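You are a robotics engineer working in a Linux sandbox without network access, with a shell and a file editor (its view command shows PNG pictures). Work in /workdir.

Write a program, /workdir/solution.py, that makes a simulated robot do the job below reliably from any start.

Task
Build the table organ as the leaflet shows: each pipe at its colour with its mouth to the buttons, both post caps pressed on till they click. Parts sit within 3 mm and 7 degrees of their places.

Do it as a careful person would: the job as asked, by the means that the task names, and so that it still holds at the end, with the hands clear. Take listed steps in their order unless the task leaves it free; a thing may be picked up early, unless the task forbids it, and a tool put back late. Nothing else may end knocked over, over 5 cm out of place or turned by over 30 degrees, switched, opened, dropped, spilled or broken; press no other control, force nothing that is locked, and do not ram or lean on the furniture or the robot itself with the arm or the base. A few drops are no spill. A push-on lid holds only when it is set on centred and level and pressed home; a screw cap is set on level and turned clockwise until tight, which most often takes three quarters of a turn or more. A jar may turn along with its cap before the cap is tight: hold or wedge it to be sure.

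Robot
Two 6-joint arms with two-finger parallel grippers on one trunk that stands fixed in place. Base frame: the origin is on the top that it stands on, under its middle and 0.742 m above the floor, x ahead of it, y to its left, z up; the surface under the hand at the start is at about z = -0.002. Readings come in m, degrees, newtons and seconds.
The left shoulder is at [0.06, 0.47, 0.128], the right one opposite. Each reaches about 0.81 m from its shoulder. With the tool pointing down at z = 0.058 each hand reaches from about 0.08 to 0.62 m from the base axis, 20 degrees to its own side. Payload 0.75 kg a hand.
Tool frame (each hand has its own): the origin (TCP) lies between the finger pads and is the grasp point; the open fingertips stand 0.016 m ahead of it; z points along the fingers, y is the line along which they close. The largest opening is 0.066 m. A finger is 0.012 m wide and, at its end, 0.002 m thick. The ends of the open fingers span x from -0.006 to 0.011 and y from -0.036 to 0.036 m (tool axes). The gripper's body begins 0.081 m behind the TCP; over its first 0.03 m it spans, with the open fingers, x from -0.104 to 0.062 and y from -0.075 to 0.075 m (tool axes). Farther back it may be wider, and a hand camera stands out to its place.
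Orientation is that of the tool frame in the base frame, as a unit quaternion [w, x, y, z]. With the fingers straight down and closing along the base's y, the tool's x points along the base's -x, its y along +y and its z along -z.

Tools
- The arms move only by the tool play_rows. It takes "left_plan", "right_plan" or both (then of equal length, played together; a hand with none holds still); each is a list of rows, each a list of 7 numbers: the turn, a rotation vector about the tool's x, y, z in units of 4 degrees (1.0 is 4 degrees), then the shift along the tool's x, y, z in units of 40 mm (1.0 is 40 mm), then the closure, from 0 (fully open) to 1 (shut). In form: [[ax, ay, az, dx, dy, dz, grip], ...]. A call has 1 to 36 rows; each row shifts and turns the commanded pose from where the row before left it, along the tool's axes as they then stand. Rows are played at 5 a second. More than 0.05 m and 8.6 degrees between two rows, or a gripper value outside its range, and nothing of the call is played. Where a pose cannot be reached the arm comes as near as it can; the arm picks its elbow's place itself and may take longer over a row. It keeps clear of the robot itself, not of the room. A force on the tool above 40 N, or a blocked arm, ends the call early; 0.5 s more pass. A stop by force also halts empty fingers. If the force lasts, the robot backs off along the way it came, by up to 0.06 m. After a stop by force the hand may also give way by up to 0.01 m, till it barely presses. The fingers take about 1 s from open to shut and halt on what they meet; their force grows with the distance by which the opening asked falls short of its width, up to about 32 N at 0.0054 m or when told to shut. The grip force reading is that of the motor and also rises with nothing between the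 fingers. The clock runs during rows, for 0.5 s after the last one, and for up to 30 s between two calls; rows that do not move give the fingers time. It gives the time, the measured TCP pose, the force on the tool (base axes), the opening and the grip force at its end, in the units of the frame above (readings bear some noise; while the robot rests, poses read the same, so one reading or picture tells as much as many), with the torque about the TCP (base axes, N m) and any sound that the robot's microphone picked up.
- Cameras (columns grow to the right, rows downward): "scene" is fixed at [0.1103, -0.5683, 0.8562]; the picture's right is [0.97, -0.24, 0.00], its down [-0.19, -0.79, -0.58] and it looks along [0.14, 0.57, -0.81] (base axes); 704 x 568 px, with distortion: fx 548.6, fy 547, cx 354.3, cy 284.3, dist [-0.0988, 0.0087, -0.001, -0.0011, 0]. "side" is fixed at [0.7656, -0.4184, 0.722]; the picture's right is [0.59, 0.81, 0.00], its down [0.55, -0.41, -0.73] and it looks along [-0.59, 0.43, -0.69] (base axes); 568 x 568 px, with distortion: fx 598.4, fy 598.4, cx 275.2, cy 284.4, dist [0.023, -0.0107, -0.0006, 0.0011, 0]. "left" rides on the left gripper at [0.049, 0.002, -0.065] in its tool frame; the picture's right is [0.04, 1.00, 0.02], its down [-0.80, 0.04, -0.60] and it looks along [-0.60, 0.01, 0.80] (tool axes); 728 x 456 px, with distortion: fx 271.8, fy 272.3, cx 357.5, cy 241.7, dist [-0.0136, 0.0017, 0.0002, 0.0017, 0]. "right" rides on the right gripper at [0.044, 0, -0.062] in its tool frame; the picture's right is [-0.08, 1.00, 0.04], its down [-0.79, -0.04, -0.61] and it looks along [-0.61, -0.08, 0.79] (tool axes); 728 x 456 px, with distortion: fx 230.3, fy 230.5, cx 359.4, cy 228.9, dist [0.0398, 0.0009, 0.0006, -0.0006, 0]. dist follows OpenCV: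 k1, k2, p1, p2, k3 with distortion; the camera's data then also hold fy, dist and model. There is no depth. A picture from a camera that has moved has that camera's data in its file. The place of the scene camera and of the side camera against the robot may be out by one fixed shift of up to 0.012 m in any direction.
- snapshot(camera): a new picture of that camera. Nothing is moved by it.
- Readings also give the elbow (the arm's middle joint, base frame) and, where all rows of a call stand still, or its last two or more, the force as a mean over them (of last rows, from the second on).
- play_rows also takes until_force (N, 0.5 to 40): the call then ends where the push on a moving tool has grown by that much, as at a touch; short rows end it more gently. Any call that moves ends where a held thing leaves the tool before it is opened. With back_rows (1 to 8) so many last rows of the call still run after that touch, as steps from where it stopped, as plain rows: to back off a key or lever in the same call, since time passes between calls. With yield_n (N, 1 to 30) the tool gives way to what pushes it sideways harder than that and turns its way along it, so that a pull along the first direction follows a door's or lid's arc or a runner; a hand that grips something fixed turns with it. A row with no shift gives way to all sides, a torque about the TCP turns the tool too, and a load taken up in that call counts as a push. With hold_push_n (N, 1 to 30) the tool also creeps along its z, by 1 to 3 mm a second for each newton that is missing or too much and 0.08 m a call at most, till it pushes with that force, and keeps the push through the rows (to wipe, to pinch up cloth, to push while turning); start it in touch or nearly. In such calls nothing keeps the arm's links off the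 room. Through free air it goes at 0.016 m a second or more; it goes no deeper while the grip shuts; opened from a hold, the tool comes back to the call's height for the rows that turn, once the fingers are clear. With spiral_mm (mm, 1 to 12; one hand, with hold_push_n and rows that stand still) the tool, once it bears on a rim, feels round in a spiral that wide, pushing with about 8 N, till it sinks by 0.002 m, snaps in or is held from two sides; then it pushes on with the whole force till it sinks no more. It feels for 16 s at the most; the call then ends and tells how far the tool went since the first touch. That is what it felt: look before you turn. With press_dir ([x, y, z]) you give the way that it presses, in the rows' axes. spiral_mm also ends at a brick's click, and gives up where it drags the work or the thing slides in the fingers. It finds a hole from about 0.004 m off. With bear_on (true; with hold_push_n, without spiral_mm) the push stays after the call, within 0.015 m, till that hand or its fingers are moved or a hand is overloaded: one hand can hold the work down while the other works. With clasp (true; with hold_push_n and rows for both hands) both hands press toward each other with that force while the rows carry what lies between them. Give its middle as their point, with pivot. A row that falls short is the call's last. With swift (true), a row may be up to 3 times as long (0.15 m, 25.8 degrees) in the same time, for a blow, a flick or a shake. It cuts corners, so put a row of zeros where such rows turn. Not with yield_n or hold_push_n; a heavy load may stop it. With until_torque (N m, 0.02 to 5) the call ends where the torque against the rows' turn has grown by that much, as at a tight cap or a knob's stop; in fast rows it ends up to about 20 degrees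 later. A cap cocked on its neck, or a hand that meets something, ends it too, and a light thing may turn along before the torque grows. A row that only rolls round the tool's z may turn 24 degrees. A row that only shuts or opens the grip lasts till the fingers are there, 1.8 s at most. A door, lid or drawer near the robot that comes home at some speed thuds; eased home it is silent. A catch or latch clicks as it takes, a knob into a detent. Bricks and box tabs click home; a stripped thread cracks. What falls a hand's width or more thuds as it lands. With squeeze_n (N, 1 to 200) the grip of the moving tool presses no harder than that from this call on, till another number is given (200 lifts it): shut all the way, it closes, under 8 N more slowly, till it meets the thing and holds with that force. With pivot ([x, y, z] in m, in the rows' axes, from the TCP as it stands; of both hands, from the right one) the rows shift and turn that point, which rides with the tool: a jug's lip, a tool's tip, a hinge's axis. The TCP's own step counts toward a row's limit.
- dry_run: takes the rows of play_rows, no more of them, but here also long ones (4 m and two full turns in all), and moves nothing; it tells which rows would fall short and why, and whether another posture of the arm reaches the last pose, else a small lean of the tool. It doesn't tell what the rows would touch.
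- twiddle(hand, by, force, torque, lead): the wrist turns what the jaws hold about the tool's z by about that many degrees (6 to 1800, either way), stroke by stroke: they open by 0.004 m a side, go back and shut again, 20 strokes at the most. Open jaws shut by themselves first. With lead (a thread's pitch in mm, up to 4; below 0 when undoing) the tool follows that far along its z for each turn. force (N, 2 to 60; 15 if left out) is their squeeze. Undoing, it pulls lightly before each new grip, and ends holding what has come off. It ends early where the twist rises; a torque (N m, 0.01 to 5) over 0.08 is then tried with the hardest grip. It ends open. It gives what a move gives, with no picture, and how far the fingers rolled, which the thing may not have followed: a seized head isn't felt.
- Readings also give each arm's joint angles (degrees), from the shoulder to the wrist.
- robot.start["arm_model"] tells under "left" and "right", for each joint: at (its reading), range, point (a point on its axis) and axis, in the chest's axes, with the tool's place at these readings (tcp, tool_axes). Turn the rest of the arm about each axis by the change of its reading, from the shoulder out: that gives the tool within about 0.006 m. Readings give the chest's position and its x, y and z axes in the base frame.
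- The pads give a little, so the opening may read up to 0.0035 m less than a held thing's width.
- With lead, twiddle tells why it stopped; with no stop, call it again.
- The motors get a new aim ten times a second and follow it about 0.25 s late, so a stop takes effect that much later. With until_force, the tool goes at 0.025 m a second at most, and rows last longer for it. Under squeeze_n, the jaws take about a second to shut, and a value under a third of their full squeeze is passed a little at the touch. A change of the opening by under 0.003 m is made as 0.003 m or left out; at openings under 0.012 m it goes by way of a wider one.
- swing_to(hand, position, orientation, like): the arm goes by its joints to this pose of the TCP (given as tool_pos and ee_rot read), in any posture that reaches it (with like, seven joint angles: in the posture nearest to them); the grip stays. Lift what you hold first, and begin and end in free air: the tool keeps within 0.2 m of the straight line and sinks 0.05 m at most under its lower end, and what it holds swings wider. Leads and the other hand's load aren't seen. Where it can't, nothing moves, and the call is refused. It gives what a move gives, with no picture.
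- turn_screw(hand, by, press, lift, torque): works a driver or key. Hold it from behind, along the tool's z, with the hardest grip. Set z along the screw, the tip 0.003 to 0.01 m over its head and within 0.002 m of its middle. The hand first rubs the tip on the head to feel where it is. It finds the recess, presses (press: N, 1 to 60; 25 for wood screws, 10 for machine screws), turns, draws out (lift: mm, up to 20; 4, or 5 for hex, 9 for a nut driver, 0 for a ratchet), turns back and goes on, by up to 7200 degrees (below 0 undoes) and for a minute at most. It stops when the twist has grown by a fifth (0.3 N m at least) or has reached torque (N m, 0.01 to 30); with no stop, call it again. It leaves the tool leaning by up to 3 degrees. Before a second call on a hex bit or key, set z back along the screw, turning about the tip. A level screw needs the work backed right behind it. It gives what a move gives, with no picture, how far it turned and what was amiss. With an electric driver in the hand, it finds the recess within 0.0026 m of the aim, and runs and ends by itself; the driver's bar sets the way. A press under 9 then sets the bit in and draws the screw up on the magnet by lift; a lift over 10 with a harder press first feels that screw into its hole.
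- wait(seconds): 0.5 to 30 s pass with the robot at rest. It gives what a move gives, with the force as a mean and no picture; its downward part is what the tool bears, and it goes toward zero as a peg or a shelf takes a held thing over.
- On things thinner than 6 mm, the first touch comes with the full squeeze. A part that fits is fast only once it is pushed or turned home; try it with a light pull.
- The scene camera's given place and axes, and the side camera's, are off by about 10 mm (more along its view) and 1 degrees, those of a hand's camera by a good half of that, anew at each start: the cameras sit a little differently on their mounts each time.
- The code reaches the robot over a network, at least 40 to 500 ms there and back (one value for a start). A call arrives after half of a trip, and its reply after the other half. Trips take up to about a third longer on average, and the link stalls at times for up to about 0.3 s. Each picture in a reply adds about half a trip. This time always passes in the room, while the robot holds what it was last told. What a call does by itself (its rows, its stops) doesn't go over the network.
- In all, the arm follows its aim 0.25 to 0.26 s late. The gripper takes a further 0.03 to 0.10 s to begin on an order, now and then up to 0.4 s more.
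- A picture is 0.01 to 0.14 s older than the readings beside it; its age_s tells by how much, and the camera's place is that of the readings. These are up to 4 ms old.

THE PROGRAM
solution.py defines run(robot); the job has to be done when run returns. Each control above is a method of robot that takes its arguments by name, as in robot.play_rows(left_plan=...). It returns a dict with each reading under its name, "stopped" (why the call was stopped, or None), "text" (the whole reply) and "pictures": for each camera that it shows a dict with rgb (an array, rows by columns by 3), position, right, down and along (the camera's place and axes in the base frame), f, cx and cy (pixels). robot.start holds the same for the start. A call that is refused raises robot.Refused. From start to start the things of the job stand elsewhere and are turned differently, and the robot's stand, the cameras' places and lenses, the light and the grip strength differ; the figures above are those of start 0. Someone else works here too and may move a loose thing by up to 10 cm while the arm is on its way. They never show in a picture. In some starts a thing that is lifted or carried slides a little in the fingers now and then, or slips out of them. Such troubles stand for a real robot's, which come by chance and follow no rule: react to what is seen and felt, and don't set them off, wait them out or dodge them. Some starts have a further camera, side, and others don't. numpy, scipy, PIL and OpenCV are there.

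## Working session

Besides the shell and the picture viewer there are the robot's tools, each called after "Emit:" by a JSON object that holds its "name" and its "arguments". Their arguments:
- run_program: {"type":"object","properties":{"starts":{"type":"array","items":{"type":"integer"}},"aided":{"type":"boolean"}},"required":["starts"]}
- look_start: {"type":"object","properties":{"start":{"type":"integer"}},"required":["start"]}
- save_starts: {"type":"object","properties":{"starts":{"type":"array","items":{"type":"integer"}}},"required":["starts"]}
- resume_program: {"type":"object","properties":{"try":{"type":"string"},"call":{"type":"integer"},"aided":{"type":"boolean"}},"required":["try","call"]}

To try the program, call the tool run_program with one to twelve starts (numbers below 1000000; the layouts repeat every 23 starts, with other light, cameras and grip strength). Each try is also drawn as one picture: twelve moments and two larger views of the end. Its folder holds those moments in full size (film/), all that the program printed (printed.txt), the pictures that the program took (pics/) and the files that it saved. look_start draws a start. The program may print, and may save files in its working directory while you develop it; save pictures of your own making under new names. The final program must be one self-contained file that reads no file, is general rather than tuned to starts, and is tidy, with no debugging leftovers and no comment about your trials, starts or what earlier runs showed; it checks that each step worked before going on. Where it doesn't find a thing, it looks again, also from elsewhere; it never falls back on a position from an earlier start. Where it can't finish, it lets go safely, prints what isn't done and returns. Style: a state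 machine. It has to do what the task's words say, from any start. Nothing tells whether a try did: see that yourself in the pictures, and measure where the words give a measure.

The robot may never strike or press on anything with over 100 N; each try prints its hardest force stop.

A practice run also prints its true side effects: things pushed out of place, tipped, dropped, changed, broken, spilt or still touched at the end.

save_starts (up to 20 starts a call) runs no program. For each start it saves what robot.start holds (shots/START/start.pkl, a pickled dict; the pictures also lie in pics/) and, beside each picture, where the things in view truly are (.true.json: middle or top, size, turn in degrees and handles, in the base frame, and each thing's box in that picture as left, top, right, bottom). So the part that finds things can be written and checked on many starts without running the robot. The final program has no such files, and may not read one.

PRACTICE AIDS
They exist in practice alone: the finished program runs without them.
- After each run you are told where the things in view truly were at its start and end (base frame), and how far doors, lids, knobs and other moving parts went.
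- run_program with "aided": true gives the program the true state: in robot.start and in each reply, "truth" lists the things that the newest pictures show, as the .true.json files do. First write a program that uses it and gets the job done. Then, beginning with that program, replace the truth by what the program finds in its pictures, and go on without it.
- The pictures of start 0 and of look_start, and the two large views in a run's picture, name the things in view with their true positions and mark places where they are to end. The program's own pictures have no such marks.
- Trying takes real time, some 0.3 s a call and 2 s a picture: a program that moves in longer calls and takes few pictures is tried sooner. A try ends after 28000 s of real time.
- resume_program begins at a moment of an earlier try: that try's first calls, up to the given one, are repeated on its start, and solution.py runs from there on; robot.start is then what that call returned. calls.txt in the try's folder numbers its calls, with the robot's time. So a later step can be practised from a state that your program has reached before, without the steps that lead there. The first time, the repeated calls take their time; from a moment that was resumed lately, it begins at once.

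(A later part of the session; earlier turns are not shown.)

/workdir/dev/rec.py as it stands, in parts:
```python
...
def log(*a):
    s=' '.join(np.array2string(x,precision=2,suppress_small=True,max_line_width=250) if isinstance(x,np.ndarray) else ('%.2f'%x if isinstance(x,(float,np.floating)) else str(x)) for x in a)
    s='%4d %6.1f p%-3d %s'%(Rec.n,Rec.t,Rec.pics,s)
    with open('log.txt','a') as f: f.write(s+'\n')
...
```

View /workdir/runs/013_start6/film.png

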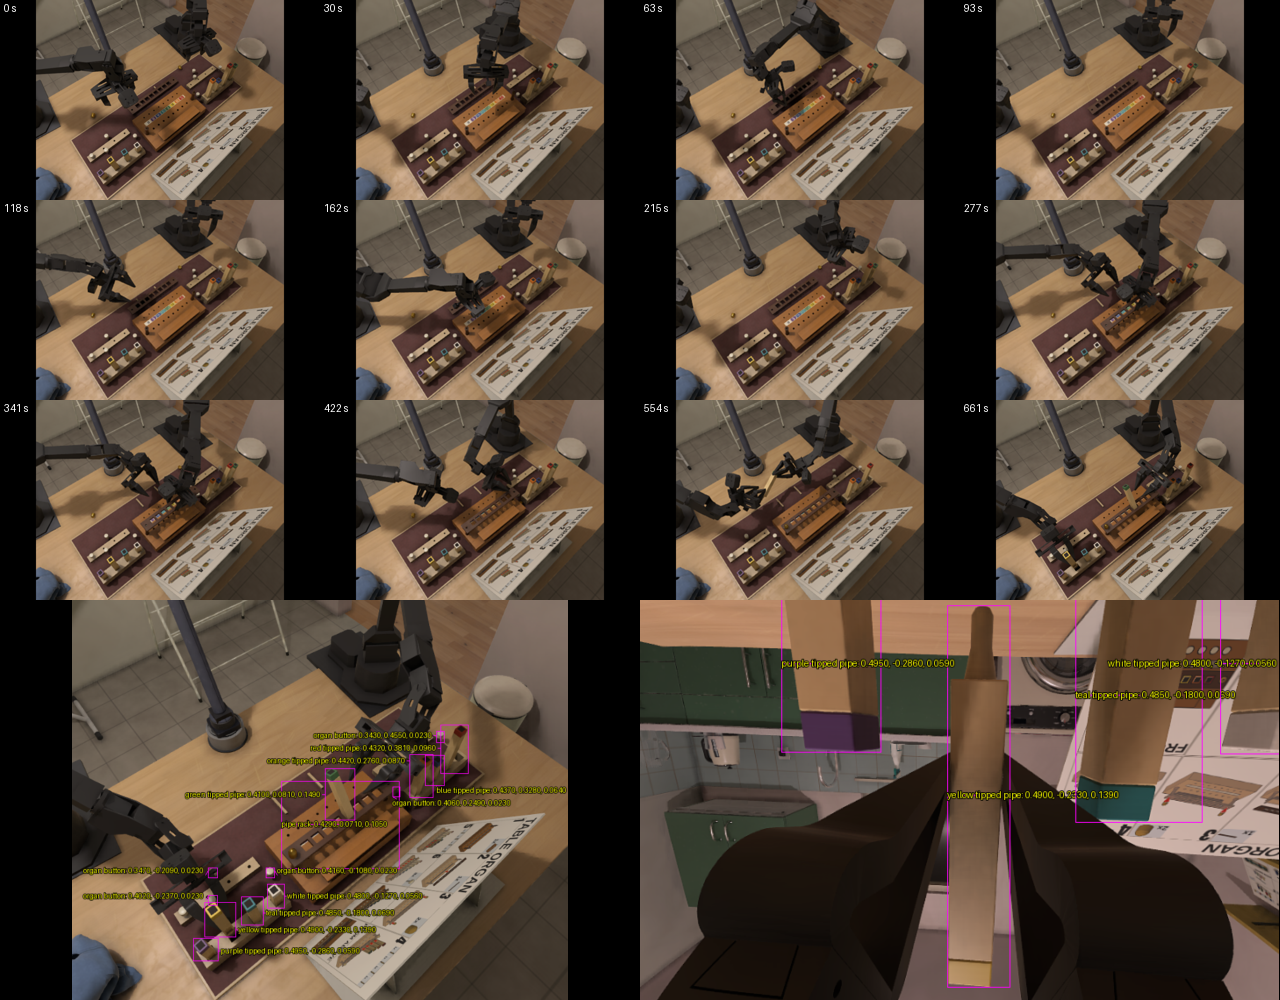

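```bash
cd /workdir && cat > lg <<'E'
#!/bin/bash
# lg run from to [pattern to drop]
awk -v a=${2:-0} -v b=${3:-99999} '$1>=a && $1<=b' runs/$1/log.txt | grep -Ev "${4:-travel|  sight}" | sed -E 's/^ *([0-9]+) +[0-9.]+ /\1 /; s/  +/ /g; s/\[ /[/g; s/ \]/]/g; s/([0-9]\.[0-9])[0-9]([] ])/\1\2/g' | cut -c1-170
E
chmod +x lg; ./lg 013_start6 163 999
```

```text
163 p61 shift [-2.2 -0.7 -5.8] err [2.4 0.9 -0.7]
165 p63 measure [2.3 0.8 20.8] over entry 1.8 lean [-0.3 0.2] yaw 0.1 vs model [-0.7 -0.6 -0.0]
166 p63 shift [-0. -0. -7.8] err [0.2 -0.4 6.2]
166 p63 sink 7.8 short 6.2 moved [0.2 -0.4 -1.5] [3.5, -1.0, 11.6]
167 p63 line l 24 err(tool) [1.6 1.3 3.4 0.0 -0.0 -0.2]
169 p65 measure [3.7 0.3 39.4] over entry 20.4 lean [-0.3 -0.1] yaw 0.3 vs model [-0.7 -0.7 -0.3]
170 p65 line l 9 err(tool) [-1.5 0.1 -4.0 -0.4 -0.0 0.2]
172 p67 measure [-0.3 -3.7 37.4] over entry 18.4 lean [-0.2 0.1] yaw -0.0 vs model [-0.5 -0.8 -0.3]
173 p67 shift [-0.1 2.5 -11.4] err [-1.8 -1.6 -0.7]
175 p69 measure [-2.1 -2.3 25.0] over entry 6.0 lean [-0.2 0.0] yaw -0.1 vs model [-0.6 -0.7 -0.3]
176 p69 shift [1.9 2.4 -3.5] err [-2.6 -2.2 0.2]
178 p71 measure [-3.0 -2.0 22.2] over entry 3.2 lean [-0.2 0.0] yaw -0.5 vs model [-0.4 -0.8 -0.1]
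179 p71 shift [-0. -0. -9.2] err [0.3 -0.9 6.3]
179 p71 sink 9.2 short 6.3 moved [0.3 -0.9 -2.8] [2.3, -2.3, 10.6]
180 p71 line l 24 err(tool) [2.5 -0.3 4.0 0.2 0.3 -0.4]
180 p71 SETBACK insert the dark rack did not enter
180 p71 STATE recover rack cpu 49
180 p71 STATE carry_on rack cpu 49
181 p72 chain l(h3 p23 a-90)
181 p72 STATE insert rack cpu 49
188 p75 measure [-0.1 -1.1 44.1] over entry 25.1 lean [-0.8 -0.3] yaw 0.2 vs model [-0.6 -1.0 0.1]
189 p75 line l 11 err(tool) [0. -1.1 -0.8 -0.0 -0.1 0.2]
191 p77 measure [-1.4 -3.2 33.3] over entry 14.4 lean [0.1 0.1] yaw -0.1 vs model [-0.4 -0.8 -0.1]
192 p77 shift [1.0 2.1 -7.3] err [0.0 -0.6 -0.2]
194 p79 measure [-0.2 -1.5 26.1] over entry 7.1 lean [0.1 0.0] yaw -0.3 vs model [-0.5 -0.6 0.0]
195 p79 shift [0.1 1.6 -4.6] err [0.4 0.3 -0.6]
197 p81 measure [0.2 0.1 20.6] over entry 1.6 lean [0.1 0.0] yaw -0.4 vs model [-0.5 -0.8 0.0]
198 p81 shift [-0. -0. -7.6] err [-0.6 -0.1 2.2]
198 p81 sink 7.6 short 2.2 moved [-0.6 -0.1 -5.3] [-0.4, -1.7, 4.4]
199 p81 shift [-0. -0. -19.3] err [0.1 0.0 3.9]
199 p81 sink 19.3 short 3.9 moved [0.1 0.0 -15.3] [-1.5, 1.3, 5.1]
201 p83 measure [0.0 0.3 -0.1] over entry -19.2 lean [0.2 -0.0] yaw -0.2 vs model [-0.4 -0.3 -0.2]
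203 p83 line l 28 err(tool) [0.8 -0.3 2.9 0.2 0.2 -0.2]
205 p85 measure [0.2 0.5 -0.2] over entry -19.3 lean [0.2 -0.0] yaw -0.2 vs model [0.2 0.5 -0.2]
205 p85 STATE pick left cap cpu 53
205 p85 chain l(h8 p60 a-0)
209 p86 confirm True [-0.7 0.7 3.4] [2.3 8.1 -2.0] [-210.4 254.2 -32.7]
210 p86 line l 13 err(tool) [0.6 -0.2 0.3 0.2 -0.4 -0.2]
211 p86 line l 11 err(tool) [0.4 0.1 -0.2 -0.1 0.3 0.0]
212 p86 grip l 15.10
213 p86 line l 35 err(tool) [-0.5 -0.6 0.4 0.1 -0.2 0.2]
213 p86 STATE carry_on left cap cpu 54
214 p87 chain l(h7 p61 a0)
214 p87 STATE insert left cap cpu 54
223 p90 measure [0.4 2.2 34.2] over entry 24.0 lean [-1.8 -1.7] yaw 29.9 vs model [0.0 0.2 0.2]
224 p90 line l 10 err(tool) [-0.3 -1.1 0.1 0.0 -0.2 -0.3]
226 p92 measure [4.6 -1.4 25.6] over entry 15.3 lean [-3.1 -2.5] yaw 30.2 vs model [-1.1 -0.5 0.8]
227 p92 shift [-3.5 0.9 -8.2] err [3.4 -1. 5.0]
229 p94 measure [4.6 -1.8 21.9] over entry 11.7 lean [-3.8 -1.9] yaw 30.1 vs model [-1.8 -1.2 0.8]
230 p94 shift [-4.8 1.4 -9.1] err [1.9 2.0 -1.1]
232 p96 measure [1.5 2.4 12.0] over entry 1.7 lean [-2.8 -2.8] yaw 31.1 vs model [0.6 0.7 0.6]
233 p96 shift [-0. -0. -7.6] err [-0.3 -0.6 6.6]
233 p96 sink 7.6 short 6.6 moved [-0.3 -0.6 -1.1] [-0.3, -0.2, 8.1]
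234 p96 shift [-0. -0. -14.9] err [1.6 0.6 8.2]
234 p96 sink 14.9 short 8.2 moved [1.6 0.6 -6.6] [-0.9, 1.6, 15.1]
235 p96 press 12 moved [-0.0 0.3 -0.7] 0
236 p96 press 20 moved [0.1 -0.0 -0.1] 0
237 p96 press 28 moved [-0.0 -0.1 -0.4] 0
239 p98 measure [7.1 4. 7.6] over entry -2.6 lean [-0.2 0.2] yaw 31.0 vs model [3.7 1.8 5.3]
240 p98 TEXT play_rows heard: thud
241 p98 line l 28 err(tool) [-0.9 0.6 0.8 -0.0 0.1 0.0]
243 p100 measure [-1.0 -6.5 -4.0] over entry -14.3 lean [-0.8 0.2] yaw 30.6 vs model [-0.4 -6.5 -4.0]
243 p100 STATE find right cap cpu 57
253 p103 spot brass cap False [-263. -266. -37.] [0.7 -0.7 -0.0] 
253 p103 STATE pick right cap cpu 58
253 p103 chain r(h8 p60 a-0)
257 p104 confirm True [-0.0 -1.6 -6.7] [-0.0 -0.2 3.7] [-264.1 -268.5 -43.8]
258 p104 line r 20 err(tool) [0.7 -1.0 1.1 0.1 0.0 0.4]
259 p104 line r 10 err(tool) [0.1 -0.6 -0.6 0.0 -0.1 -0.2]
260 p104 grip r 16.30
261 p104 line r 35 err(tool) [0.4 2.0 -0.4 -0.4 -0.4 -0.1]
261 p104 STATE carry_on right cap cpu 59
262 p105 chain r(h7 p58 a-0)
262 p105 STATE insert right cap cpu 59
269 p108 measure [-0.5 -1.0 32.5] over entry 22.2 lean [-0.0 1.9] yaw -89.9 vs model [-0.0 -1.5 -0.8]
270 p108 line r 9 err(tool) [-0.4 -0.0 0.0 -0.1 0.2 -0.0]
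272 p110 measure [2.7 -2.2 24.9] over entry 14.7 lean [0.2 2.4] yaw -89.4 vs model [-0.3 -2.6 -0.7]
273 p110 shift [-1.8 1.4 -7.6] err [1.8 -1.3 -0.2]
275 p112 measure [3.0 -1.3 16.7] over entry 6.4 lean [0.5 2.1] yaw -89.6 vs model [-0.1 -2. -0.9]
276 p112 shift [-3.1 1.1 -3.9] err [2.2 -1.4 -0.4]
278 p114 measure [1.9 -1.6 12.5] over entry 2.2 lean [0. 1.2] yaw -89.8 vs model [-0.0 -1.8 -0.7]
279 p114 shift [-0. -0. -8.1] err [-1.5 1.1 4.8]
279 p114 sink 8.1 short 4.8 moved [-1.5 1.1 -3.3] [0.0, -1.7, 4.0]
280 p114 shift [-0. -0. -13.1] err [-0.1 1.1 12.1]
280 p114 sink 13.1 short 12.1 moved [-0.1 1.1 -1.0] [-6.6, -7.6, 13.7]
281 p114 press 12 moved [-0.6 -0.4 -7.4] 0
282 p114 press 20 moved [0.1 0.1 -0.5] 0
283 p114 press 28 moved [0.0 -0.0 -0.0] 0
285 p116 measure [0.6 0.7 1.3] over entry -8.9 lean [-1.3 -0.8] yaw -89.8 vs model [-0.2 -0.1 -0.7]
287 p116 line r 28 err(tool) [0.9 -0.6 0.9 -0.0 -0.4 0.4]
289 p118 measure [0.1 0.5 1.0] over entry -9.3 lean [-0.4 -1.] yaw -89.5 vs model [0.0 0.5 1.0]
289 p118 STATE pick green pipe cpu 63
289 p118 chain l(h126 p-15 a180)
293 p119 confirm True [-1.9 -1.8 1.1] [-1.5 0.5 -1.7] [30.6 370.6 -47.3]
294 p119 line l 19 err(tool) [-0.0 0.1 -1.5 0.3 0.2 -0.2]
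295 p119 line l 17 err(tool) [-0.3 0.3 0.1 -0.1 -0.0 -0.]
296 p119 grip l 18.50
297 p119 line l 60 err(tool) [0.8 -0.4 -0.0 -0.1 -0.0 -0.1]
297 p119 STATE carry_on green pipe cpu 63
298 p120 chain l(h126 p-14 a180) r(h81 p140 a-90) l(h104 p-45 a180)
306 p122 line r 31 err(tool) [0.0 -1.6 0.7 0.0 -0.0 -0.0]
307 p122 line r 19 err(tool) [0. 1.1 -0.4 -0.1 0.1 0.1]
308 p122 grip r 18.00
310 p122 line l 38 err(tool) [0.1 -1.7 0.2 -0.0 -0.2 0.1]
310 p122 STATE carry_on green pipe cpu 64
311 p123 chain r(h81 p141 a-90) l(h126 p-45 a180)
318 p125 line l 23 err(tool) [0.3 0.2 -0.3 -0.0 0.3 -0.3]
319 p125 line l 16 err(tool) [-0.4 0.2 -1. 0.0 -0.1 0.2]
320 p125 grip l 18.50
322 p125 line r 50 err(tool) [-1.5 0.9 0.3 0.0 -0.3 -0.3]
322 p125 STATE carry_on green pipe cpu 65
323 p126 chain l(h126 p-41 a180)
323 p126 STATE insert green pipe cpu 66
331 p129 measure [-3.4 -1.3 97.9] over entry 48.3 lean [2.4 1.6] yaw -0.4 vs model [1.2 1.1 1.8]
331 p129 STATE carry_on green pipe cpu 67
332 p130 chain l(h126 p-44 a90)
332 p130 STATE insert green pipe cpu 67
341 p133 measure [3. -0.7 99.7] over entry 50.0 lean [-0.7 0.4] yaw -0.0 vs model [4.6 -3.2 3.1]
342 p133 line l 36 err(tool) [0.6 0.9 -0.2 0.2 0.2 0.1]
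344 p135 measure [-0.8 -4.3 63.9] over entry 14.3 lean [-0.2 0.1] yaw 0.3 vs model [4.5 1.4 3.1]
345 p135 shift [0.4 3.1 -7.2] err [-2.6 -2.0 -1.6]
347 p137 measure [-2.0 -3.4 54.0] over entry 4.4 lean [0.1 0.0] yaw 0.1 vs model [4.6 3.1 2.4]
348 p137 shift [1.7 3.6 -1.8] err [-1.5 -2.4 -0.0]
350 p139 measure [-6.8 -1.0 54.1] over entry 4.5 lean [2.3 -0.2] yaw -0.8 vs model [0.0 3.7 4.3]
351 p139 shift [-0. -0. -10.4] err [0.3 -1.0 7.2]
351 p139 sink 10.4 short 7.2 moved [0.3 -1.0 -3.1] [4.0, -1.1, 9.9]
352 p139 line l 24 err(tool) [-1.5 0.3 1.2 -0.1 -0.5 -0.4]
354 p141 measure [-3.8 -0.8 71.9] over entry 22.2 lean [0.0 -0.8] yaw 0.0 vs model [3.6 6.8 3.1]
355 p141 line l 12 err(tool) [1.9 -0.1 -1.9 0.3 0.0 0.4]
357 p143 measure [3.7 1.3 66.4] over entry 16.8 lean [0.3 -0.0] yaw -0.2 vs model [3.7 7.6 3.2]
358 p143 shift [-2.4 -1.1 -9.7] err [1.7 2.2 -1.1]
360 p145 measure [3.4 2.1 55.7] over entry 6.0 lean [-0.0 0.0] yaw -0.2 vs model [4.9 6.9 3.2]
361 p145 shift [-3.2 -2.4 -3.5] err [2.7 2.6 -1.2]
363 p147 measure [-6.3 1.9 48.3] over entry -1.3 lean [4.8 0.3] yaw -0.2 vs model [-3.7 6.1 0.3]
364 p147 shift [-0. -0. -4.6] err [-0.0 -1.1 3.3]
364 p147 sink 4.6 short 3.3 moved [-0.0 -1.1 -1.2] [4.2, -0.5, 5.7]
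365 p147 shift [-0. -0. -51.0] err [-5.4 -13.3 42.7]
365 p147 sink 51.0 short 42.7 moved [-5.4 -13.3 -8.3] [1.3, -3.4, 24.9]
367 p149 measure [2.9 1.8 42.7] over entry -6.5 lean [-6.5 -7.5] yaw -0.4 vs model [4.6 9.3 -1.7]
369 p149 line l 38 err(tool) [-0.2 0.0 0.5 -0.0 0.3 -0.4]
371 p151 measure [-0.5 -4.7 0.5] over entry -49.2 lean [-1.1 -3.0] yaw -0.0 vs model [-0.1 -4.7 0.5]
371 p151 STATE pick yellow pipe cpu 72
371 p151 chain r(h56 p65 a180) l(h135 p65 a-90)
376 p152 confirm True [0.4 0.5 0.3] [1.3 -0.9 1.9] [33.6 -319.3 -44.8]
377 p152 line r 17 err(tool) [0.8 0.2 -0.0 0.2 0.2 -0.3]
378 p152 line r 11 err(tool) [-1.0 0.2 0.3 -0.1 -0.1 0.4]
379 p152 grip r 18.00
380 p152 line r 60 err(tool) [0.5 -0.2 0.0 0.0 0.0 -0.3]
380 p152 STATE carry_on yellow pipe cpu 73
381 p153 SETBACK chain no way was found to bring the yellow pipe to its seat
381 p153 STATE recover yellow pipe cpu 74
381 p153 STATE carry_on yellow pipe cpu 74
382 p154 SETBACK chain no way was found to bring the yellow pipe to its seat
382 p154 STATE recover yellow pipe cpu 74
382 p154 STATE carry_on yellow pipe cpu 74
383 p155 SETBACK chain no way was found to bring the yellow pipe to its seat
383 p155 STATE recover yellow pipe cpu 75
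383 p155 STATE carry_on yellow pipe cpu 75
384 p156 SETBACK chain no way was found to bring the yellow pipe to its seat
384 p156 STATE recover yellow pipe cpu 75
384 p156 STATE carry_on yellow pipe cpu 75
385 p157 SETBACK chain no way was found to bring the yellow pipe to its seat
385 p157 cpu 75.10
```

```bash
cd /workdir && ls -la exp runs && head -c 1500 runs/013_start6/calls.txt; for f in exp/*.py; do echo "== $f"; head -c 600 $f | head -8; done 2>/dev/null | cut -c1-160 | head -120
```

```text
exp:
total 112
drwxr-xr-x  2 agent agent 4096 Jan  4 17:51 .
drwxr-xr-x 10 agent agent 4096 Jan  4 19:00 ..
-rw-r--r--  1 agent agent 1706 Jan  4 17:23 a1.py
-rw-r--r--  1 agent agent  623 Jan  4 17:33 a10.py
-rw-r--r--  1 agent agent 1199 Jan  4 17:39 a11.py
-rw-r--r--  1 agent agent  552 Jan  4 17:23 a2.py
-rw-r--r--  1 agent agent  712 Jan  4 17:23 a3.py
-rw-r--r--  1 agent agent 3007 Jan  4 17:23 a4.py
-rw-r--r--  1 agent agent 1738 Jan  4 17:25 a5.py
-rw-r--r--  1 agent agent 1089 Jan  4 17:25 a6.py
-rw-r--r--  1 agent agent 1299 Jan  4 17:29 a7.py
-rw-r--r--  1 agent agent  469 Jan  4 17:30 a8.py
-rw-r--r--  1 agent agent  987 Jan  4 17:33 a9.py
-rw-r--r--  1 agent agent 4290 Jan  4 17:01 base.py
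-rw-r--r--  1 agent agent 2227 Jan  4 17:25 cal.py
-rw-r--r--  1 agent agent  823 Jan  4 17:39 calib.py
-rw-r--r--  1 agent agent  865 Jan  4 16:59 e1.py
-rw-r--r--  1 agent agent 1845 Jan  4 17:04 e2.py
-rw-r--r--  1 agent agent  830 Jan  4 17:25 e3.py
-rw-r--r--  1 agent agent 1158 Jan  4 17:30 e4.py
-rw-r--r--  1 agent agent  900 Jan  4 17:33 e5.py
-rw-r--r--  1 agent agent 1532 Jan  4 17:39 e6.py
-rw-r--r--  1 agent agent  644 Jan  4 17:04 mock.py
-rw-r--r--  1 agent agent 1085 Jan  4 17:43 t1.py
-rw-r--r--  1 agent agent 1410 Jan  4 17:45 t2.py
-rw-r--r--  1 agent agent 1081 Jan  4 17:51 t3.py
-rw-r--r--  1 agent agent 1795 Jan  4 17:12 vis0.py

runs:
total 108
drwxr-xr-x 27 agent agent 4096 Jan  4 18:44 .
drwxr-xr-x 10 agent agent 4096 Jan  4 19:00 ..
drwxr-xr-x  3 agent agent 4096 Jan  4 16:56 002_start1
drwxr-xr-x  4 agent agent 4096 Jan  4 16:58 003_start0
drwxr-xr-x  4 agent agent 4096 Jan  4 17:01 004_start0
drwxr-xr-x  4 agent agent 4096 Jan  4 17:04 005_start0
drwxr-xr-x  4 agent agent 4096 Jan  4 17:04 005_start1
drwxr-xr-x  4 agent agent 4096 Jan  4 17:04 005_start2
drwxr-xr-x  4 agent agent 4096 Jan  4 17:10 006_start0
drwxr-xr-x  4 agent agent 4096 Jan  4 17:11 006_start1
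drwxr-xr-x  4 agent agent 4096 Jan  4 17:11 006_start2
drwxr-xr-x  4 agent agent 4096 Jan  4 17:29 007_start1
drwxr-xr-x  4 agent agent 4096 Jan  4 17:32 008_start1
drwxr-xr-x  4 agent agent 4096 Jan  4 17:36 009_start1
drwxr-xr-x  4 agent agent 4096 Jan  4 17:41 010_start1
drwxr-xr-x  4 agent agent 4096 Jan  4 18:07 011_start0
drwxr-xr-x  4 agent agent 4096 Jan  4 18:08 011_start15
drwxr-xr-x  4 agent agent 4096 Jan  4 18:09 011_start19
drwxr-xr-x  4 agent agent 4096 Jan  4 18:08 011_start2
drwxr-xr-x  4 agent agent 4096 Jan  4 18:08 011_start3
drwxr-xr-x  4 agent agent 4096 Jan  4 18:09 011_start6
drwxr-xr-x  4 agent agent 4096 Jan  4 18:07 011_start8
drwxr-xr-x  4 agent agent 4096 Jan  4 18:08 011_start9
drwxr-xr-x  4 agent agent 4096 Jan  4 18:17 012_start9
drwxr-xr-x  4 agent agent 4096 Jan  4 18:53 013_start3
drwxr-xr-x  4 agent agent 4096 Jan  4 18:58 013_start6
drwxr-xr-x  4 agent agent 4096 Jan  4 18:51 013_start9
1 1.8 s wait
2 2.0 s snapshot
3 2.5 s snapshot
4 3.7 s swing_to
5 6.5 s play_rows
6 7.6 s swing_to
7 8.6 s swing_to
8 11.0 s play_rows
9 12.0 s swing_to
10 12.3 s snapshot
11 22.8 s play_rows
12 23.8 s swing_to
13 24.1 s snapshot
14 29.8 s play_rows
15 30.8 s swing_to
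16 31.1 s snapshot
17 35.7 s play_rows
18 36.8 s swing_to
19 37.1 s snapshot
20 43.4 s play_rows
21 44.4 s swing_to
22 44.7 s snapshot
23 51.8 s play_rows
24 52.8 s swing_to
25 53.1 s snapshot
26 57.3 s play_rows
27 58.3 s swing_to
28 58.6 s snapshot
29 61.9 s play_rows
30 62.9 s swing_to
31 63.2 s snapshot
32 66.6 s play_rows
33 67.6 s swing_to
34 67.9 s snapshot
35 75.8 s play_rows
36 76.8 s swing_to
37 77.3 s snapshot
38 81.5 s play_rows
39 82.5 s swing_to
40 82.8 s snapshot
41 87.4 s play_rows
42 88.4 s swing_to
43 88.7 s snapshot
44 93.1 s play_rows
45 94.1 s swing_to
46 97.2 s play_rows
47 98.2 s swing_to
48 98.5 s snapshot
49 102.4 s play_rows
50 103.4 s swing_to
51 103.7 s snapshot
52 111.7 s play_rows
53 112.7 s swing_to
54 113.0 s snapshot
55 117.5 s play_rows
56 118.5 s swing_to
57 118.8 s snapshot
58 123.3 s play_rows
59 124.3 s swing_to
60 124.6 s snapshot
61 134.1 s play_rows
62 136.8 s play_rows
63 137.8 s swing_to
64 138.2 s snapshot
65 142.9 s play_rows
66 143.9 s swing_to
67 144.2 s snapshot
68 148.7 s play_rows
69 149.7 s swing_to
70 150.0 s snapshot
71 153.3 s play_rows
72 154.3 s swing_to
73 154.6 s snapshot
74 162.5 s play_rows
75 163.5 s swing_to
76 163.8 s snapshot
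77 167.8 s play_rows
78== exp/a1.py
from vis0 import *
from base import rz,frame
def model(p,d): 
    y=(np.arange(8)-3.5)*p; return np.r_[np.c_[0*y,y,0*y],np.c_[0*y-d,y,0*y]]
for run in ['006_start0','006_start1','006_start2']:
    d,cams=load(run)
    class R: start=d['start']
    c,yaw=frame(R); sc=d['start']['truth'][0]['size'][0]/.288
== exp/a10.py
from a7 import *
import glob
d=pickle.load(open(sorted(glob.glob('/workdir/runs/*/log.pkl'))[-1],'rb')); h='left'; I=[0,1,3,4,5,6]
L=[(e['tag'],ik(h,*e['cmd'][h])[I],estq(h,e['r'])) for e in d['log'][2:]]; q0=L[0][1]
C=np.array([l[1]-q0 for l in L]);A=np.array([l[2]-q0 for l in L])
im=np.full((780,1100,3),255,np.uint8)
for j in range(6):
    y0=65+130*j; cv2.line(im,(0,y0),(1500,y0),(200,200,200))
== exp/a11.py
from a4 import *
from cal import CAL
def calcams(run,n):
    d,cams=load(run); x=np.array(CAL[n])
    for k in cams:
        k.T={}
        for i,h in enumerate(SG):
            y=x[5+15*i:20+15*i]; q=getq([k],h); pr=np.array(k.read[h+'_tool_pos']); p0,R0,_,_=chain(h,q); p,R,_,_=chain(h,q+y[6:12]); k.T[h]=(pr+p[0]-p0[0],R[0]
== exp/a2.py
from vis0 import *
sc,c,yaw,cams=pickle.load(open('/workdir/tmp/006_start1.pkl','rb'))
ys,xs=np.meshgrid(np.arange(.16,-.16,-.00025),np.arange(.08,-.11,-.00025)); G=np.stack([xs,ys,0*xs],-1)*sc; S=0;W=0
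for cam in cams:
    if cam.tag!='view': continue
    uv=cam.proj(G).astype(np.float32); im=cv2.remap(cam.rgb,uv[...,0],uv[...,1],cv2.INTER_CUBIC).astype(np.float32); w=((im.max(-1)>0)&(uv[...,1]<175))[...,None
cv2.imwrite('/workdir/tmp/m1.png',(S/(W+1e-6)).astype(np.uint8)[...,::-1])
== exp/a3.py
from vis0 import *
from base import *
np.set_printoptions(precision=2,suppress=True,linewidth=200)
def model(p,d): 
    y=(np.arange(8)-3.5)*p; return np.r_[np.c_[0*y,y,0*y],np.c_[0*y-d,y,0*y]]
for run in ['006_start1']:
    sc,c,yaw,cams=pickle.load(open(f'/workdir/tmp/{run}.pkl','rb'))
    for cam in cams:
== exp/a4.py
from vis0 import *
from base import *
np.set_printoptions(precision=2,suppress=True,linewidth=200)
def model(s): 
    y=(np.arange(8)-3.5)*.029; return s*np.r_[np.c_[0*y,y,0*y],np.c_[0*y-.07,y,0*y]]
def E(v): return Rot.from_rotvec(v).as_matrix()
AX=np.array([[0,0,1],[0,1,0],[0,1,0],[0,0,1],[0,1,0],[0,0,1.]])
OFF=np.array([[0,0,0],[0,0,0],[.05955,0,.3],[0,0,.2],[0,0,.1],[0,0,.1048],[0,0,.095]])
== exp/a5.py
from a4 import *
import json
out={}
for run in ['006_start0','006_start1','006_start2']:
    sc,c,yaw,allc=pickle.load(open(f'/workdir/tmp/{run}.pkl','rb')); D={}
    for h in SG:
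        cams=[k for k in allc if k.h==h]; q=getq(cams,h); pr=np.array([k.read[h+'_tool_pos'] for k in cams]); p0,R0,_,_=chain(h,q); D[h]=cams,q,pr,p0,R0,grav(h,
    for gw in (0,1):
== exp/a6.py
from a4 import *
sys.path.insert(0,'..'); from mont import mont
ims=[]
for run in ['006_start0','006_start1','006_start2']:
    x,cams=pickle.load(open(f'/workdir/tmp/{run}c.pkl','rb')); s=x[4]; cand=[]
    for sg in (1,-1):
        P=x[:3]+rz(np.degrees(x[3]))@[0,sg*.137*s,0]
        for k in cams:
== exp/a7.py
from a4 import *
def estq(h,r):
    q0=np.array(r[h+'_joint angles']); I=[0,1,3,4,5,6]; s=SG[h]; sg=np.array([s,1,1,s,1,s])
    def f(x):
        p,R,P,_=chain(h,np.radians([x*sg]))
        return np.r_[(x-q0[I])/.03,(p[0]-r[h+'_tool_pos'])/.00012,(P[2,0]-r[h+'_elbow'])/.00012,Rot.from_matrix(R[0].T@fromq(r[h+'_ee_rot'])).as_rotvec(degrees=
    return least_squares(f,q0[I]).x
def tau(h,r):
== exp/a8.py
from a7 import *
import glob
d=pickle.load(open(sorted(glob.glob('/workdir/runs/*/log.pkl'))[-1],'rb')); h='left'; I=[0,1,3,4,5,6]; q0=ik(h,*d['log'][1]['cmd'][h])[I]; S={}
for e in d['log'][1:]:
    r=e['r']; p,R=e['cmd'][h]
    if e['tag'][:2]=='sj': S.setdefault(e['tag'],[]).append(estq(h,r)-q0); continue
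    print(e['tag'],r['time_s'],np.round((r[h+'_tool_pos']-p)@R*1e3,1),estq(h,r)-q0)
for k,v in S.items(): print(k,np.array(v)[:,int(k[2])-1],np.ptp(v,axis=0))
== exp/a9.py
from a7 import *
import importlib.util
print(importlib.util.find_spec('matplotlib'),importlib.util.find_spec('torch'),importlib.util.find_spec('sklearn'),importlib.util.find_spec('numba'))
d=pickle.load(open('/workdir/runs/007_start1/log.pkl','rb')); h='left'; I=[0,1,3,4,5,6]
for e in d['log']:
    if h+'_mean force' in e['r']: e['r'][h+'_force']=e['r'][h+'_mean force']
L=[(e['tag'],ik(h,*e['cmd'][h])[I],estq(h,e['r']),tau(h,e['r'])) for e in d['log'][2:]]; q0=L[0][1]
C=np.array([l[1]-q0 for l in L]);A=np.array([l[2]-q0 for l in L]);T=np.array([l[3] for l in L])
== exp/base.py
import numpy as np, time, pickle
from scipy.spatial.transform import Rotation as Rot
def rz(a): return Rot.from_euler('z',a,degrees=True).as_matrix()
def ry(a): return Rot.from_euler('y',a,degrees=True).as_matrix()
def rx(a): return Rot.from_euler('x',a,degrees=True).as_matrix()
def Rdown(yaw=0,pitch=0,roll=0):
    return rz(yaw)@ry(-pitch)@np.diag([-1.,1,-1])@rz(roll)
def quat(R):
== exp/cal.py
CAL={0: [0.34622955890155543, -0.016506170105810604, 0.04740566524932536, 0.10354769403833954, 0.928217908327753, 0.011212666671744973, 0.002901232829521135, 0.
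class TB(Bot):
    def setup(s,n):
        x=np.array(CAL[n]); s.x=x; s.off={h:np.insert(np.degrees(x[11+15*i:17+15*i])*[SG[h],1,1,SG[h],1,SG[h]],2,0) for i,h in enumerate(SG)}
    def true(s,h):
        q=np.array(s.last[h+'_joint angles']); p0,_=fk(h,q); p,R=fk(h,q+s.off[h]); return p+s.last[h+'_tool_pos']-p0,R
    def rd(s,h,p,R): return fk(h,ik(h,p,R)-s.off[h]-[0,.7,0,.6,0,0,0])
    def swing(s,h,p,R):
        p,R=s.rd(h,p,R); s.cmd[h]=(p,R); s.rec('swing',s.r.swing_to(hand=h,position=list(map(float,p)),orientation=quat(R)),hand=h)
== exp/e1.py
def run(robot):
    b=Bot(robot)
```

```bash
cd /workdir && ./lg 013_start3 115 999 | grep -v spot | head -90
```

```text
117 p36 STATE pick rack cpu 38
117 p36 chain l(h4 p20 a-90)
121 p37 confirm True [0.1 0.1 -1.4] [-0.1 0.0 -0.0] [-164.6 -23.4 -37.7]
122 p37 line l 19 err(tool) [-0.1 2.9 -1.2 -0.1 -0.1 -0.0]
123 p37 line l 13 err(tool) [0.5 -0.4 -0.0 0.0 0.1 -0.1]
124 p37 grip l 41.60
125 p37 line l 35 err(tool) [2.8 0.0 4.2 0.0 0.5 -0.2]
125 p37 STATE carry_on rack cpu 38
126 p38 chain l(h3 p20 a-90)
126 p38 STATE insert rack cpu 38
133 p41 measure [0.5 0.3 43.9] over entry 25.1 lean [-0.3 0.2] yaw -0.0 vs model [0.7 -0.3 0.3]
134 p41 line l 12 err(tool) [1.2 -0.2 1.1 0.3 0.4 -0.0]
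136 p43 measure [-1.6 -2.4 31.0] over entry 12.2 lean [0.4 -0.3] yaw 0.0 vs model [0.5 0.0 0.2]
137 p43 shift [1.0 1.3 -5.2] err [-0.3 -2.5 1.8]
139 p45 measure [-1.1 -3.7 27.8] over entry 9.0 lean [0.4 -0.0] yaw 0.2 vs model [0.4 -0.1 0.2]
140 p45 shift [0.6 3.8 -6.5] err [-2.1 -2.9 -2.0]
142 p47 measure [-2.1 -2.2 19.1] over entry 0.3 lean [0.7 -0.0] yaw 0.3 vs model [0.7 0.1 -0.0]
143 p47 shift [-0. -0. -6.2] err [-0.0 0.0 6.2]
143 p47 sink 6.2 short 6.2 moved [-0.0 0.0 -0.0] [1.9, -2.7, 7.3]
144 p47 line l 24 err(tool) [-2.4 -0.0 0.7 -0.3 -0.1 0.0]
146 p49 measure [-3.1 -5.9 44.3] over entry 25.5 lean [-1.0 0.1] yaw 0.2 vs model [-0.2 -0.6 1.0]
147 p49 line l 15 err(tool) [0.5 0.2 -0.1 0.0 -0.1 -0.1]
149 p51 measure [4.8 1.3 31.9] over entry 13.1 lean [1.3 0.2] yaw 0.2 vs model [0.5 0.0 0.1]
150 p51 shift [-3.4 -1.8 -6.1] err [3.4 2.4 -1.6]
152 p53 measure [4.8 2.0 24.0] over entry 5.2 lean [1.3 0.0] yaw 0.5 vs model [0.6 0.0 0.2]
153 p53 shift [-4.5 -2.5 -2.6] err [0.5 0.1 -2.4]
155 p55 measure [0.6 0.0 19.0] over entry 0.2 lean [1.4 -0.0] yaw 0.3 vs model [0.6 0.2 0.2]
156 p55 shift [-0. -0. -6.1] err [-0.4 0.0 -2.0]
156 p55 sink 6.1 short -2.0 moved [-0.4 0.0 -8.1] [5.7, -7.7, 2.0]
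157 p55 shift [-0. -0. -14.8] err [0.0 0.0 4.2]
157 p55 sink 14.8 short 4.2 moved [0.0 0.0 -10.6] [4.3, -4.6, 3.1]
159 p57 measure [0.0 0.2 0.1] over entry -18.7 lean [1.1 -0.0] yaw 0.1 vs model [0.2 0.3 0.0]
161 p57 line l 28 err(tool) [-1.3 0.0 0.7 -0.0 -0.1 0.1]
163 p59 measure [0.1 0.3 -0.0] over entry -18.9 lean [0.0 -0.0] yaw 0.1 vs model [0.1 0.3 -0.0]
163 p59 STATE pick left cap cpu 45
163 p59 chain l(h8 p-60 a180)
167 p60 confirm True [1.0 1.6 -2.9] [4.0 -1.9 -1.4] [-164.6 318.6 -34.2]
168 p60 line l 18 err(tool) [-1.5 -0.4 0.5 0.1 0.0 0.4]
169 p60 line l 11 err(tool) [0.1 0.3 -0.4 -0.1 0.0 0.0]
170 p60 grip l 16.10
171 p60 line l 35 err(tool) [-0.3 -0.2 -0.7 -0.0 0.2 0.2]
171 p60 STATE carry_on left cap cpu 46
172 p61 chain l(h7 p-58 a180)
172 p61 STATE insert left cap cpu 46
179 p64 measure [-0.4 -0.0 30.0] over entry 19.8 lean [2.9 -1.0] yaw 0.3 vs model [1.6 -0.2 -4.4]
180 p64 line l 7 err(tool) [1.5 0.0 0.3 -0.3 0.2 -0.1]
182 p66 measure [4.5 -1. 25.2] over entry 15.0 lean [-0.2 0.6] yaw 0.0 vs model [1.4 -0.2 -4.7]
183 p66 shift [-3.4 0.2 -7.9] err [1.0 0.3 -0.4]
185 p68 measure [2.1 -0. 18.2] over entry 8.0 lean [-1.2 0.6] yaw -0.0 vs model [2.2 0.2 -3.3]
186 p68 shift [-2.1 -0.2 -5.4] err [-0.7 -0.8 0.5]
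188 p70 measure [-0.4 -1.3 11.7] over entry 1.5 lean [-1.8 0.2] yaw 0.0 vs model [2.2 -0.2 -4.8]
189 p70 shift [-0. -0. -7.5] err [0.6 0.4 4.8]
189 p70 sink 7.5 short 4.8 moved [0.6 0.4 -2.7] [-0.6, -0.4, 5.3]
190 p70 shift [-0. -0. -13.0] err [1.4 0.5 3.5]
190 p70 sink 13.0 short 3.5 moved [1.4 0.5 -9.4] [-1.9, 2.4, 8.9]
191 p70 press 12 moved [-0.0 -0.0 0.0] 0
192 p70 press 20 moved [-0.1 -0.1 -0.0] 0
193 p70 TEXT play_rows heard: snap
193 p70 press 28 moved [-0.4 0.1 -1.7] 0
195 p72 measure [-0.2 -0.1 0.1] over entry -10.1 lean [-0.4 -0.1] yaw 0.2 vs model [0.9 -0.0 -3.7]
197 p72 line l 38 err(tool) [0.9 0.0 0.2 0.2 0.1 -0.2]
199 p74 measure [-0.2 0.0 -0.4] over entry -10.6 lean [-0.1 2.0] yaw 0.5 vs model [-0.2 0.0 -0.4]
199 p74 STATE find right cap cpu 50
230 p84 STATE pick right cap cpu 53
230 p84 chain r(h8 p-60 a180)
234 p85 confirm True [1.6 -3.3 -0.9] [-5.9 -4.6 0.9] [-169.4 -324.2 -35.8]
235 p85 line r 16 err(tool) [-0.2 -2.4 -0.7 0.0 0.4 -0.2]
236 p85 line r 12 err(tool) [-0.6 1.4 0.2 -0.1 0.0 0.0]
237 p85 grip r 16.10
238 p85 line r 35 err(tool) [-0.4 -0.3 0.4 0.1 -0.1 0.0]
238 p85 STATE carry_on right cap cpu 53
239 p86 chain r(h8 p-58 a-180)
239 p86 STATE insert right cap cpu 54
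248 p89 measure [0.3 0.4 33.7] over entry 23.5 lean [0.0 0.3] yaw -30.4 vs model [-0.0 0.5 -0.5]
249 p89 line r 10 err(tool) [-0.1 -0.1 -1.1 0.1 0.0 -0.2]
251 p91 measure [3.6 -0.7 24.6] over entry 14.4 lean [-1.8 0.3] yaw -30.0 vs model [0.6 -0.6 -0.9]
252 p91 shift [-2.5 0.4 -7.4] err [2.2 -1.2 -0.8]
254 p93 measure [2.8 -0.6 16.4] over entry 6.2 lean [0.0 -0.9] yaw -30.1 vs model [0.2 -0.0 -0.7]
255 p93 shift [-2.9 0.3 -3.6] err [1.2 -3.1 -0.0]
257 p95 measure [1.2 -3.4 12.7] over entry 2.5 lean [-0.2 0.1] yaw -30.9 vs model [0.6 -0.1 -0.7]
258 p95 shift [-0. -0. -8.5] err [0.4 0.6 6.2]
258 p95 sink 8.5 short 6.2 moved [0.4 0.6 -2.2] [0.2, 0.5, 6.3]
259 p95 shift [-0. -0. -14.4] err [3.7 0.1 8.4]
259 p95 sink 14.4 short 8.4 moved [3.7 0.1 -6.0] [-1.7, 0.1, 13.8]
260 p95 press 12 moved [0.1 0.0 -0.0] 0
261 p95 press 20 moved [0.3 -0.1 -0.4] 0
262 p95 press 28 moved [1.2 -0.5 -1.1] 0
264 p97 measure [8.1 -5.0 3.6] over entry -6.5 lean [-0.0 -3.5] yaw -30.7 vs model [3.2 -2.5 -4.2]
265 p97 TEXT play_rows heard: thud
266 p97 line r 38 err(tool) [-2.1 0.7 3.5 -0.4 0.1 -0.1]
```

```bash
cd /workdir && cat exp/e4.py exp/e5.py exp/e6.py | cut -c1-220; sed -n 8,60p exp/base.py | cut -c1-200 | grep -n -A14 "def rows\|def move"; cat dev/d2.py
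```

```text
def run(robot):
    b=Bot(robot); c,yaw=frame(robot)
    def swing(h,p,R): b.cmd[h]=(np.array(p),R); b.rec('swing',robot.swing_to(hand=h,position=list(map(float,p)),orientation=quat(R)),hand=h)
    swing('right',(0.22,-0.36,0.27),Rdown()); h='left'
    p=c+rz(yaw)@[-0.10,0.07,0.16]; R=Rdown(-50,5,-50)
    def rows(tag,r,**k): b.rec(tag,robot.play_rows(left_plan=[[*map(float,x),0] for x in r],**k),hand=h)
    swing(h,p,R)
    t=np.array([0,0,-1.]); ti=-ry(8).T@t
    rows('A',[[0,2,0,*t],[0,-2,0,*ti]]*3); swing(h,p,R)
    for i in range(3): rows('B.004',[[0,0,0,0,.004,0]]*36)
    swing(h,p,R)
    for i in range(2): rows('Brot.014',[[0,0,.014,0,0,0]]*36)
    swing(h,p,R)
    for i in range(8): rows('Dz',[[0,0,0,0,0,-.2]]*3+[[0,0,0,0,0,.05]]*12)
    swing(h,p,R)
    for i in range(8): rows('Dy',[[0,0,0,0,.2,0]]*3+[[0,0,0,0,-.05,0]]*12)
    swing(h,p,R)
    for i in range(6): rows('Drot',[[0,.4,0,0,0,0]]*3+[[0,-.1,0,0,0,0]]*12)
    for i in range(4): swing(h,p,R)
    q0=ik(h,p,R)
    for j in (5,4):
        for k in [1,2,3,4,5,6,7,8,7,6,5,4,3,2,1,0]:
            q=q0.copy(); q[j]+=.15*k; swing(h,*fk(h,q)); b.log[-1]['tag']=f'sj{j}'
    b.save()
def run(robot):
    b=Bot(robot); c,yaw=frame(robot)
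    def swing(h,p,R): b.cmd[h]=(np.array(p),R); b.rec('swing',robot.swing_to(hand=h,position=list(map(float,p)),orientation=quat(R)),hand=h)
    swing('right',(0.22,-0.36,0.27),Rdown()); h='left'
    p=c+rz(yaw)@[-0.08,0.05,0.13]; R=Rdown(-50,5,-50); swing(h,p+[0,0,.05],R); b.move(h,p); q0=ik(h,p,R)
    w=np.array([0,0,0,0,0,0,1.0])
    for i in range(5): jpath(b,h,[q0+w,q0]*3,tag='zero')
    for j,amp,st in ((4,.6,.1),(5,.6,.1),(1,1.5,.25),(3,1.5,.25)):
        n=round(amp/st)
        for k in [*range(1,n+1),*range(n-1,-n-1,-1),*range(-n+1,1)]:
            q=q0.copy(); q[j]+=k*st; qa=ik(h,*b.cmd[h]); jpath(b,h,[(q+qa)/2+w,q,q+w,q,q+w,q],tag=f'j{j}')
    d=np.array([.6,-1,0,-1,.6,.6,.6])*2.0
    for k in range(6):
        jpath(b,h,[q0+d*f+w*(i%2) for i,f in enumerate((.3,.7,1,*(np.linspace(1,0,14)**2),0,0))],tag=f'slow')
    b.save()
def run(robot):
    b=TB(robot); b.setup(1); h='left'
    try:
        b.swing('right',(0.25,-0.05,0.2),Rdown(90,75)); b.swing(h,(.25,.3,.25),Rdown())
        cap=np.array([.2,.3,.014])
        for p,R in (((.21,.3,.06),Rdown(0,-10)),((.2,.29,.06),Rdown(-90,-15)),((.2,.33,.07),Rdown(-90,10))):
            b.go(h,p,R); b.snap(h,'cap')
        R=Rdown(-90); b.setgrip(h,.4); b.go(h,(.27,.237,.08),R,3); b.go(h,(.27,.237,.046),R,4,step=.005); b.snap(h,'b0'); r=b.setgrip(h,1); print(r['left_opening'],r['left_gripper_force']); b.snap(h,'b1')
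        b.rel(h,[0,0,.05],step=.01); b.snap(h,'b2'); b.go(h,(.25,.03,.17),R); b.snap('right','b3'); b.snap(h,'b3')
        b.go(h,(.25,.2,.12),R); b.snap('right','g0');  b.go(h,(.25,.2,.12),Rdown(0)); b.snap('right','g1')
        b.go(h,(.27,.237,.08),R,3); b.go(h,(.27,.237,.047),R,4,step=.005); b.setgrip(h,.3); b.rel(h,[0,0,.05],step=.01); b.snap(h,'b4')
        R=Rdown(-83); b.go(h,(.27,.3,.22),R); b.go(h,(.407,.33,.21),R,3); b.snap(h,'p0'); b.go(h,(.407,.33,.163),R,4,step=.005); r=b.setgrip(h,1); print(r['left_opening'],r['left_gripper_force']); b.snap(h,'p1')
        b.rel(h,[0,0,.06],step=.01); b.snap(h,'p2'); b.go(h,(.3,.33,.26),R); b.go(h,(.25,.06,.25),Rdown(-90,20))
        b.go('right',(0.25,-0.08,0.13),Rdown(90,65))
        for a in (0,): b.snap('right','p3'); b.snap(h,'p3')
        b.go(h,(.22,.13,.26),Rdown(-90)); b.go('right',(0.22,0.06,0.15),Rdown(90,70))
        for a in (-180,-90,0,90): b.go(h,(.22,.13,.26),Rdown(a)); b.snap('right','p4')
    finally: b.save()
31:    def move(s,h,p,R=None,step=0.03,astep=7,hold=0,tag='move',**kw):
32-        p0,R0=s.cmd[h]; p=np.array(p,float); R=R0 if R is None else R
33-        rv=Rot.from_matrix(R0.T@R).as_rotvec(); n=int(max(1,np.ceil(np.linalg.norm(p-p0)/step),np.ceil(np.degrees(np.linalg.norm(rv))/astep)))
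34-        rows=[]
35-        for i in range(n):
36-            Ri=R0@Rot.from_rotvec(rv*i/n).as_matrix()
37-            rows.append([*map(float,np.degrees(rv)/n/4),*map(float,Ri.T@(p-p0)/n/0.04),float(s.grip[h])])
38-        rows+=[[0,0,0,0,0,0,float(s.grip[h])]]*hold
39-        s.cmd[h]=(p,R)
40-        for i in range(0,len(rows),36):
41-            r=s.rec(tag,s.r.play_rows(**{h+'_plan':rows[i:i+36]},**kw),hand=h)
42-            if r['stopped']: print('STOPPED',r['stopped']); break
43-        return r
44-    def setgrip(s,h,g,**kw):
45-        s.grip[h]=g
def main(robot):
    c=Crew(robot); sc=c.scene
    arm=c.arms[0]; c.park(sc.other(arm))
    place=hand_down((340,arm.sign*40,220),0,10*DEG); q0=arm.reach(about(place[:3,3],-arm.sign*20*DEG*X)@place); log(q0/DEG)
    arm.travel([arm.joints,q0]); c.snap(arm)
    for j,steps in ((5,[-50,-100,-50,0,45,90,135,180,215,180,135,90,45,0]),(0,[4,8,12,8,4,0,-4,-8,-4,0]),(1,[-3,-6,-9,-12,-6,0,4,0]),(2,[-4,-8,-12,-16,-8,0,4,0]),(3,[6,12,18,12,6,0,-6,-12,-18,-12,-6,0]),(4,[6,12,18,24,12,0,-6,-12,-6,0])):
        for s in steps:
            arm.travel([arm.joints,q0+np.eye(6)[j]*s*DEG]); c.snap(arm); log('step',j,s)
    for i in range(3): c.link.call('wait',seconds=5); c.snap(arm); log('step',9,0)
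```

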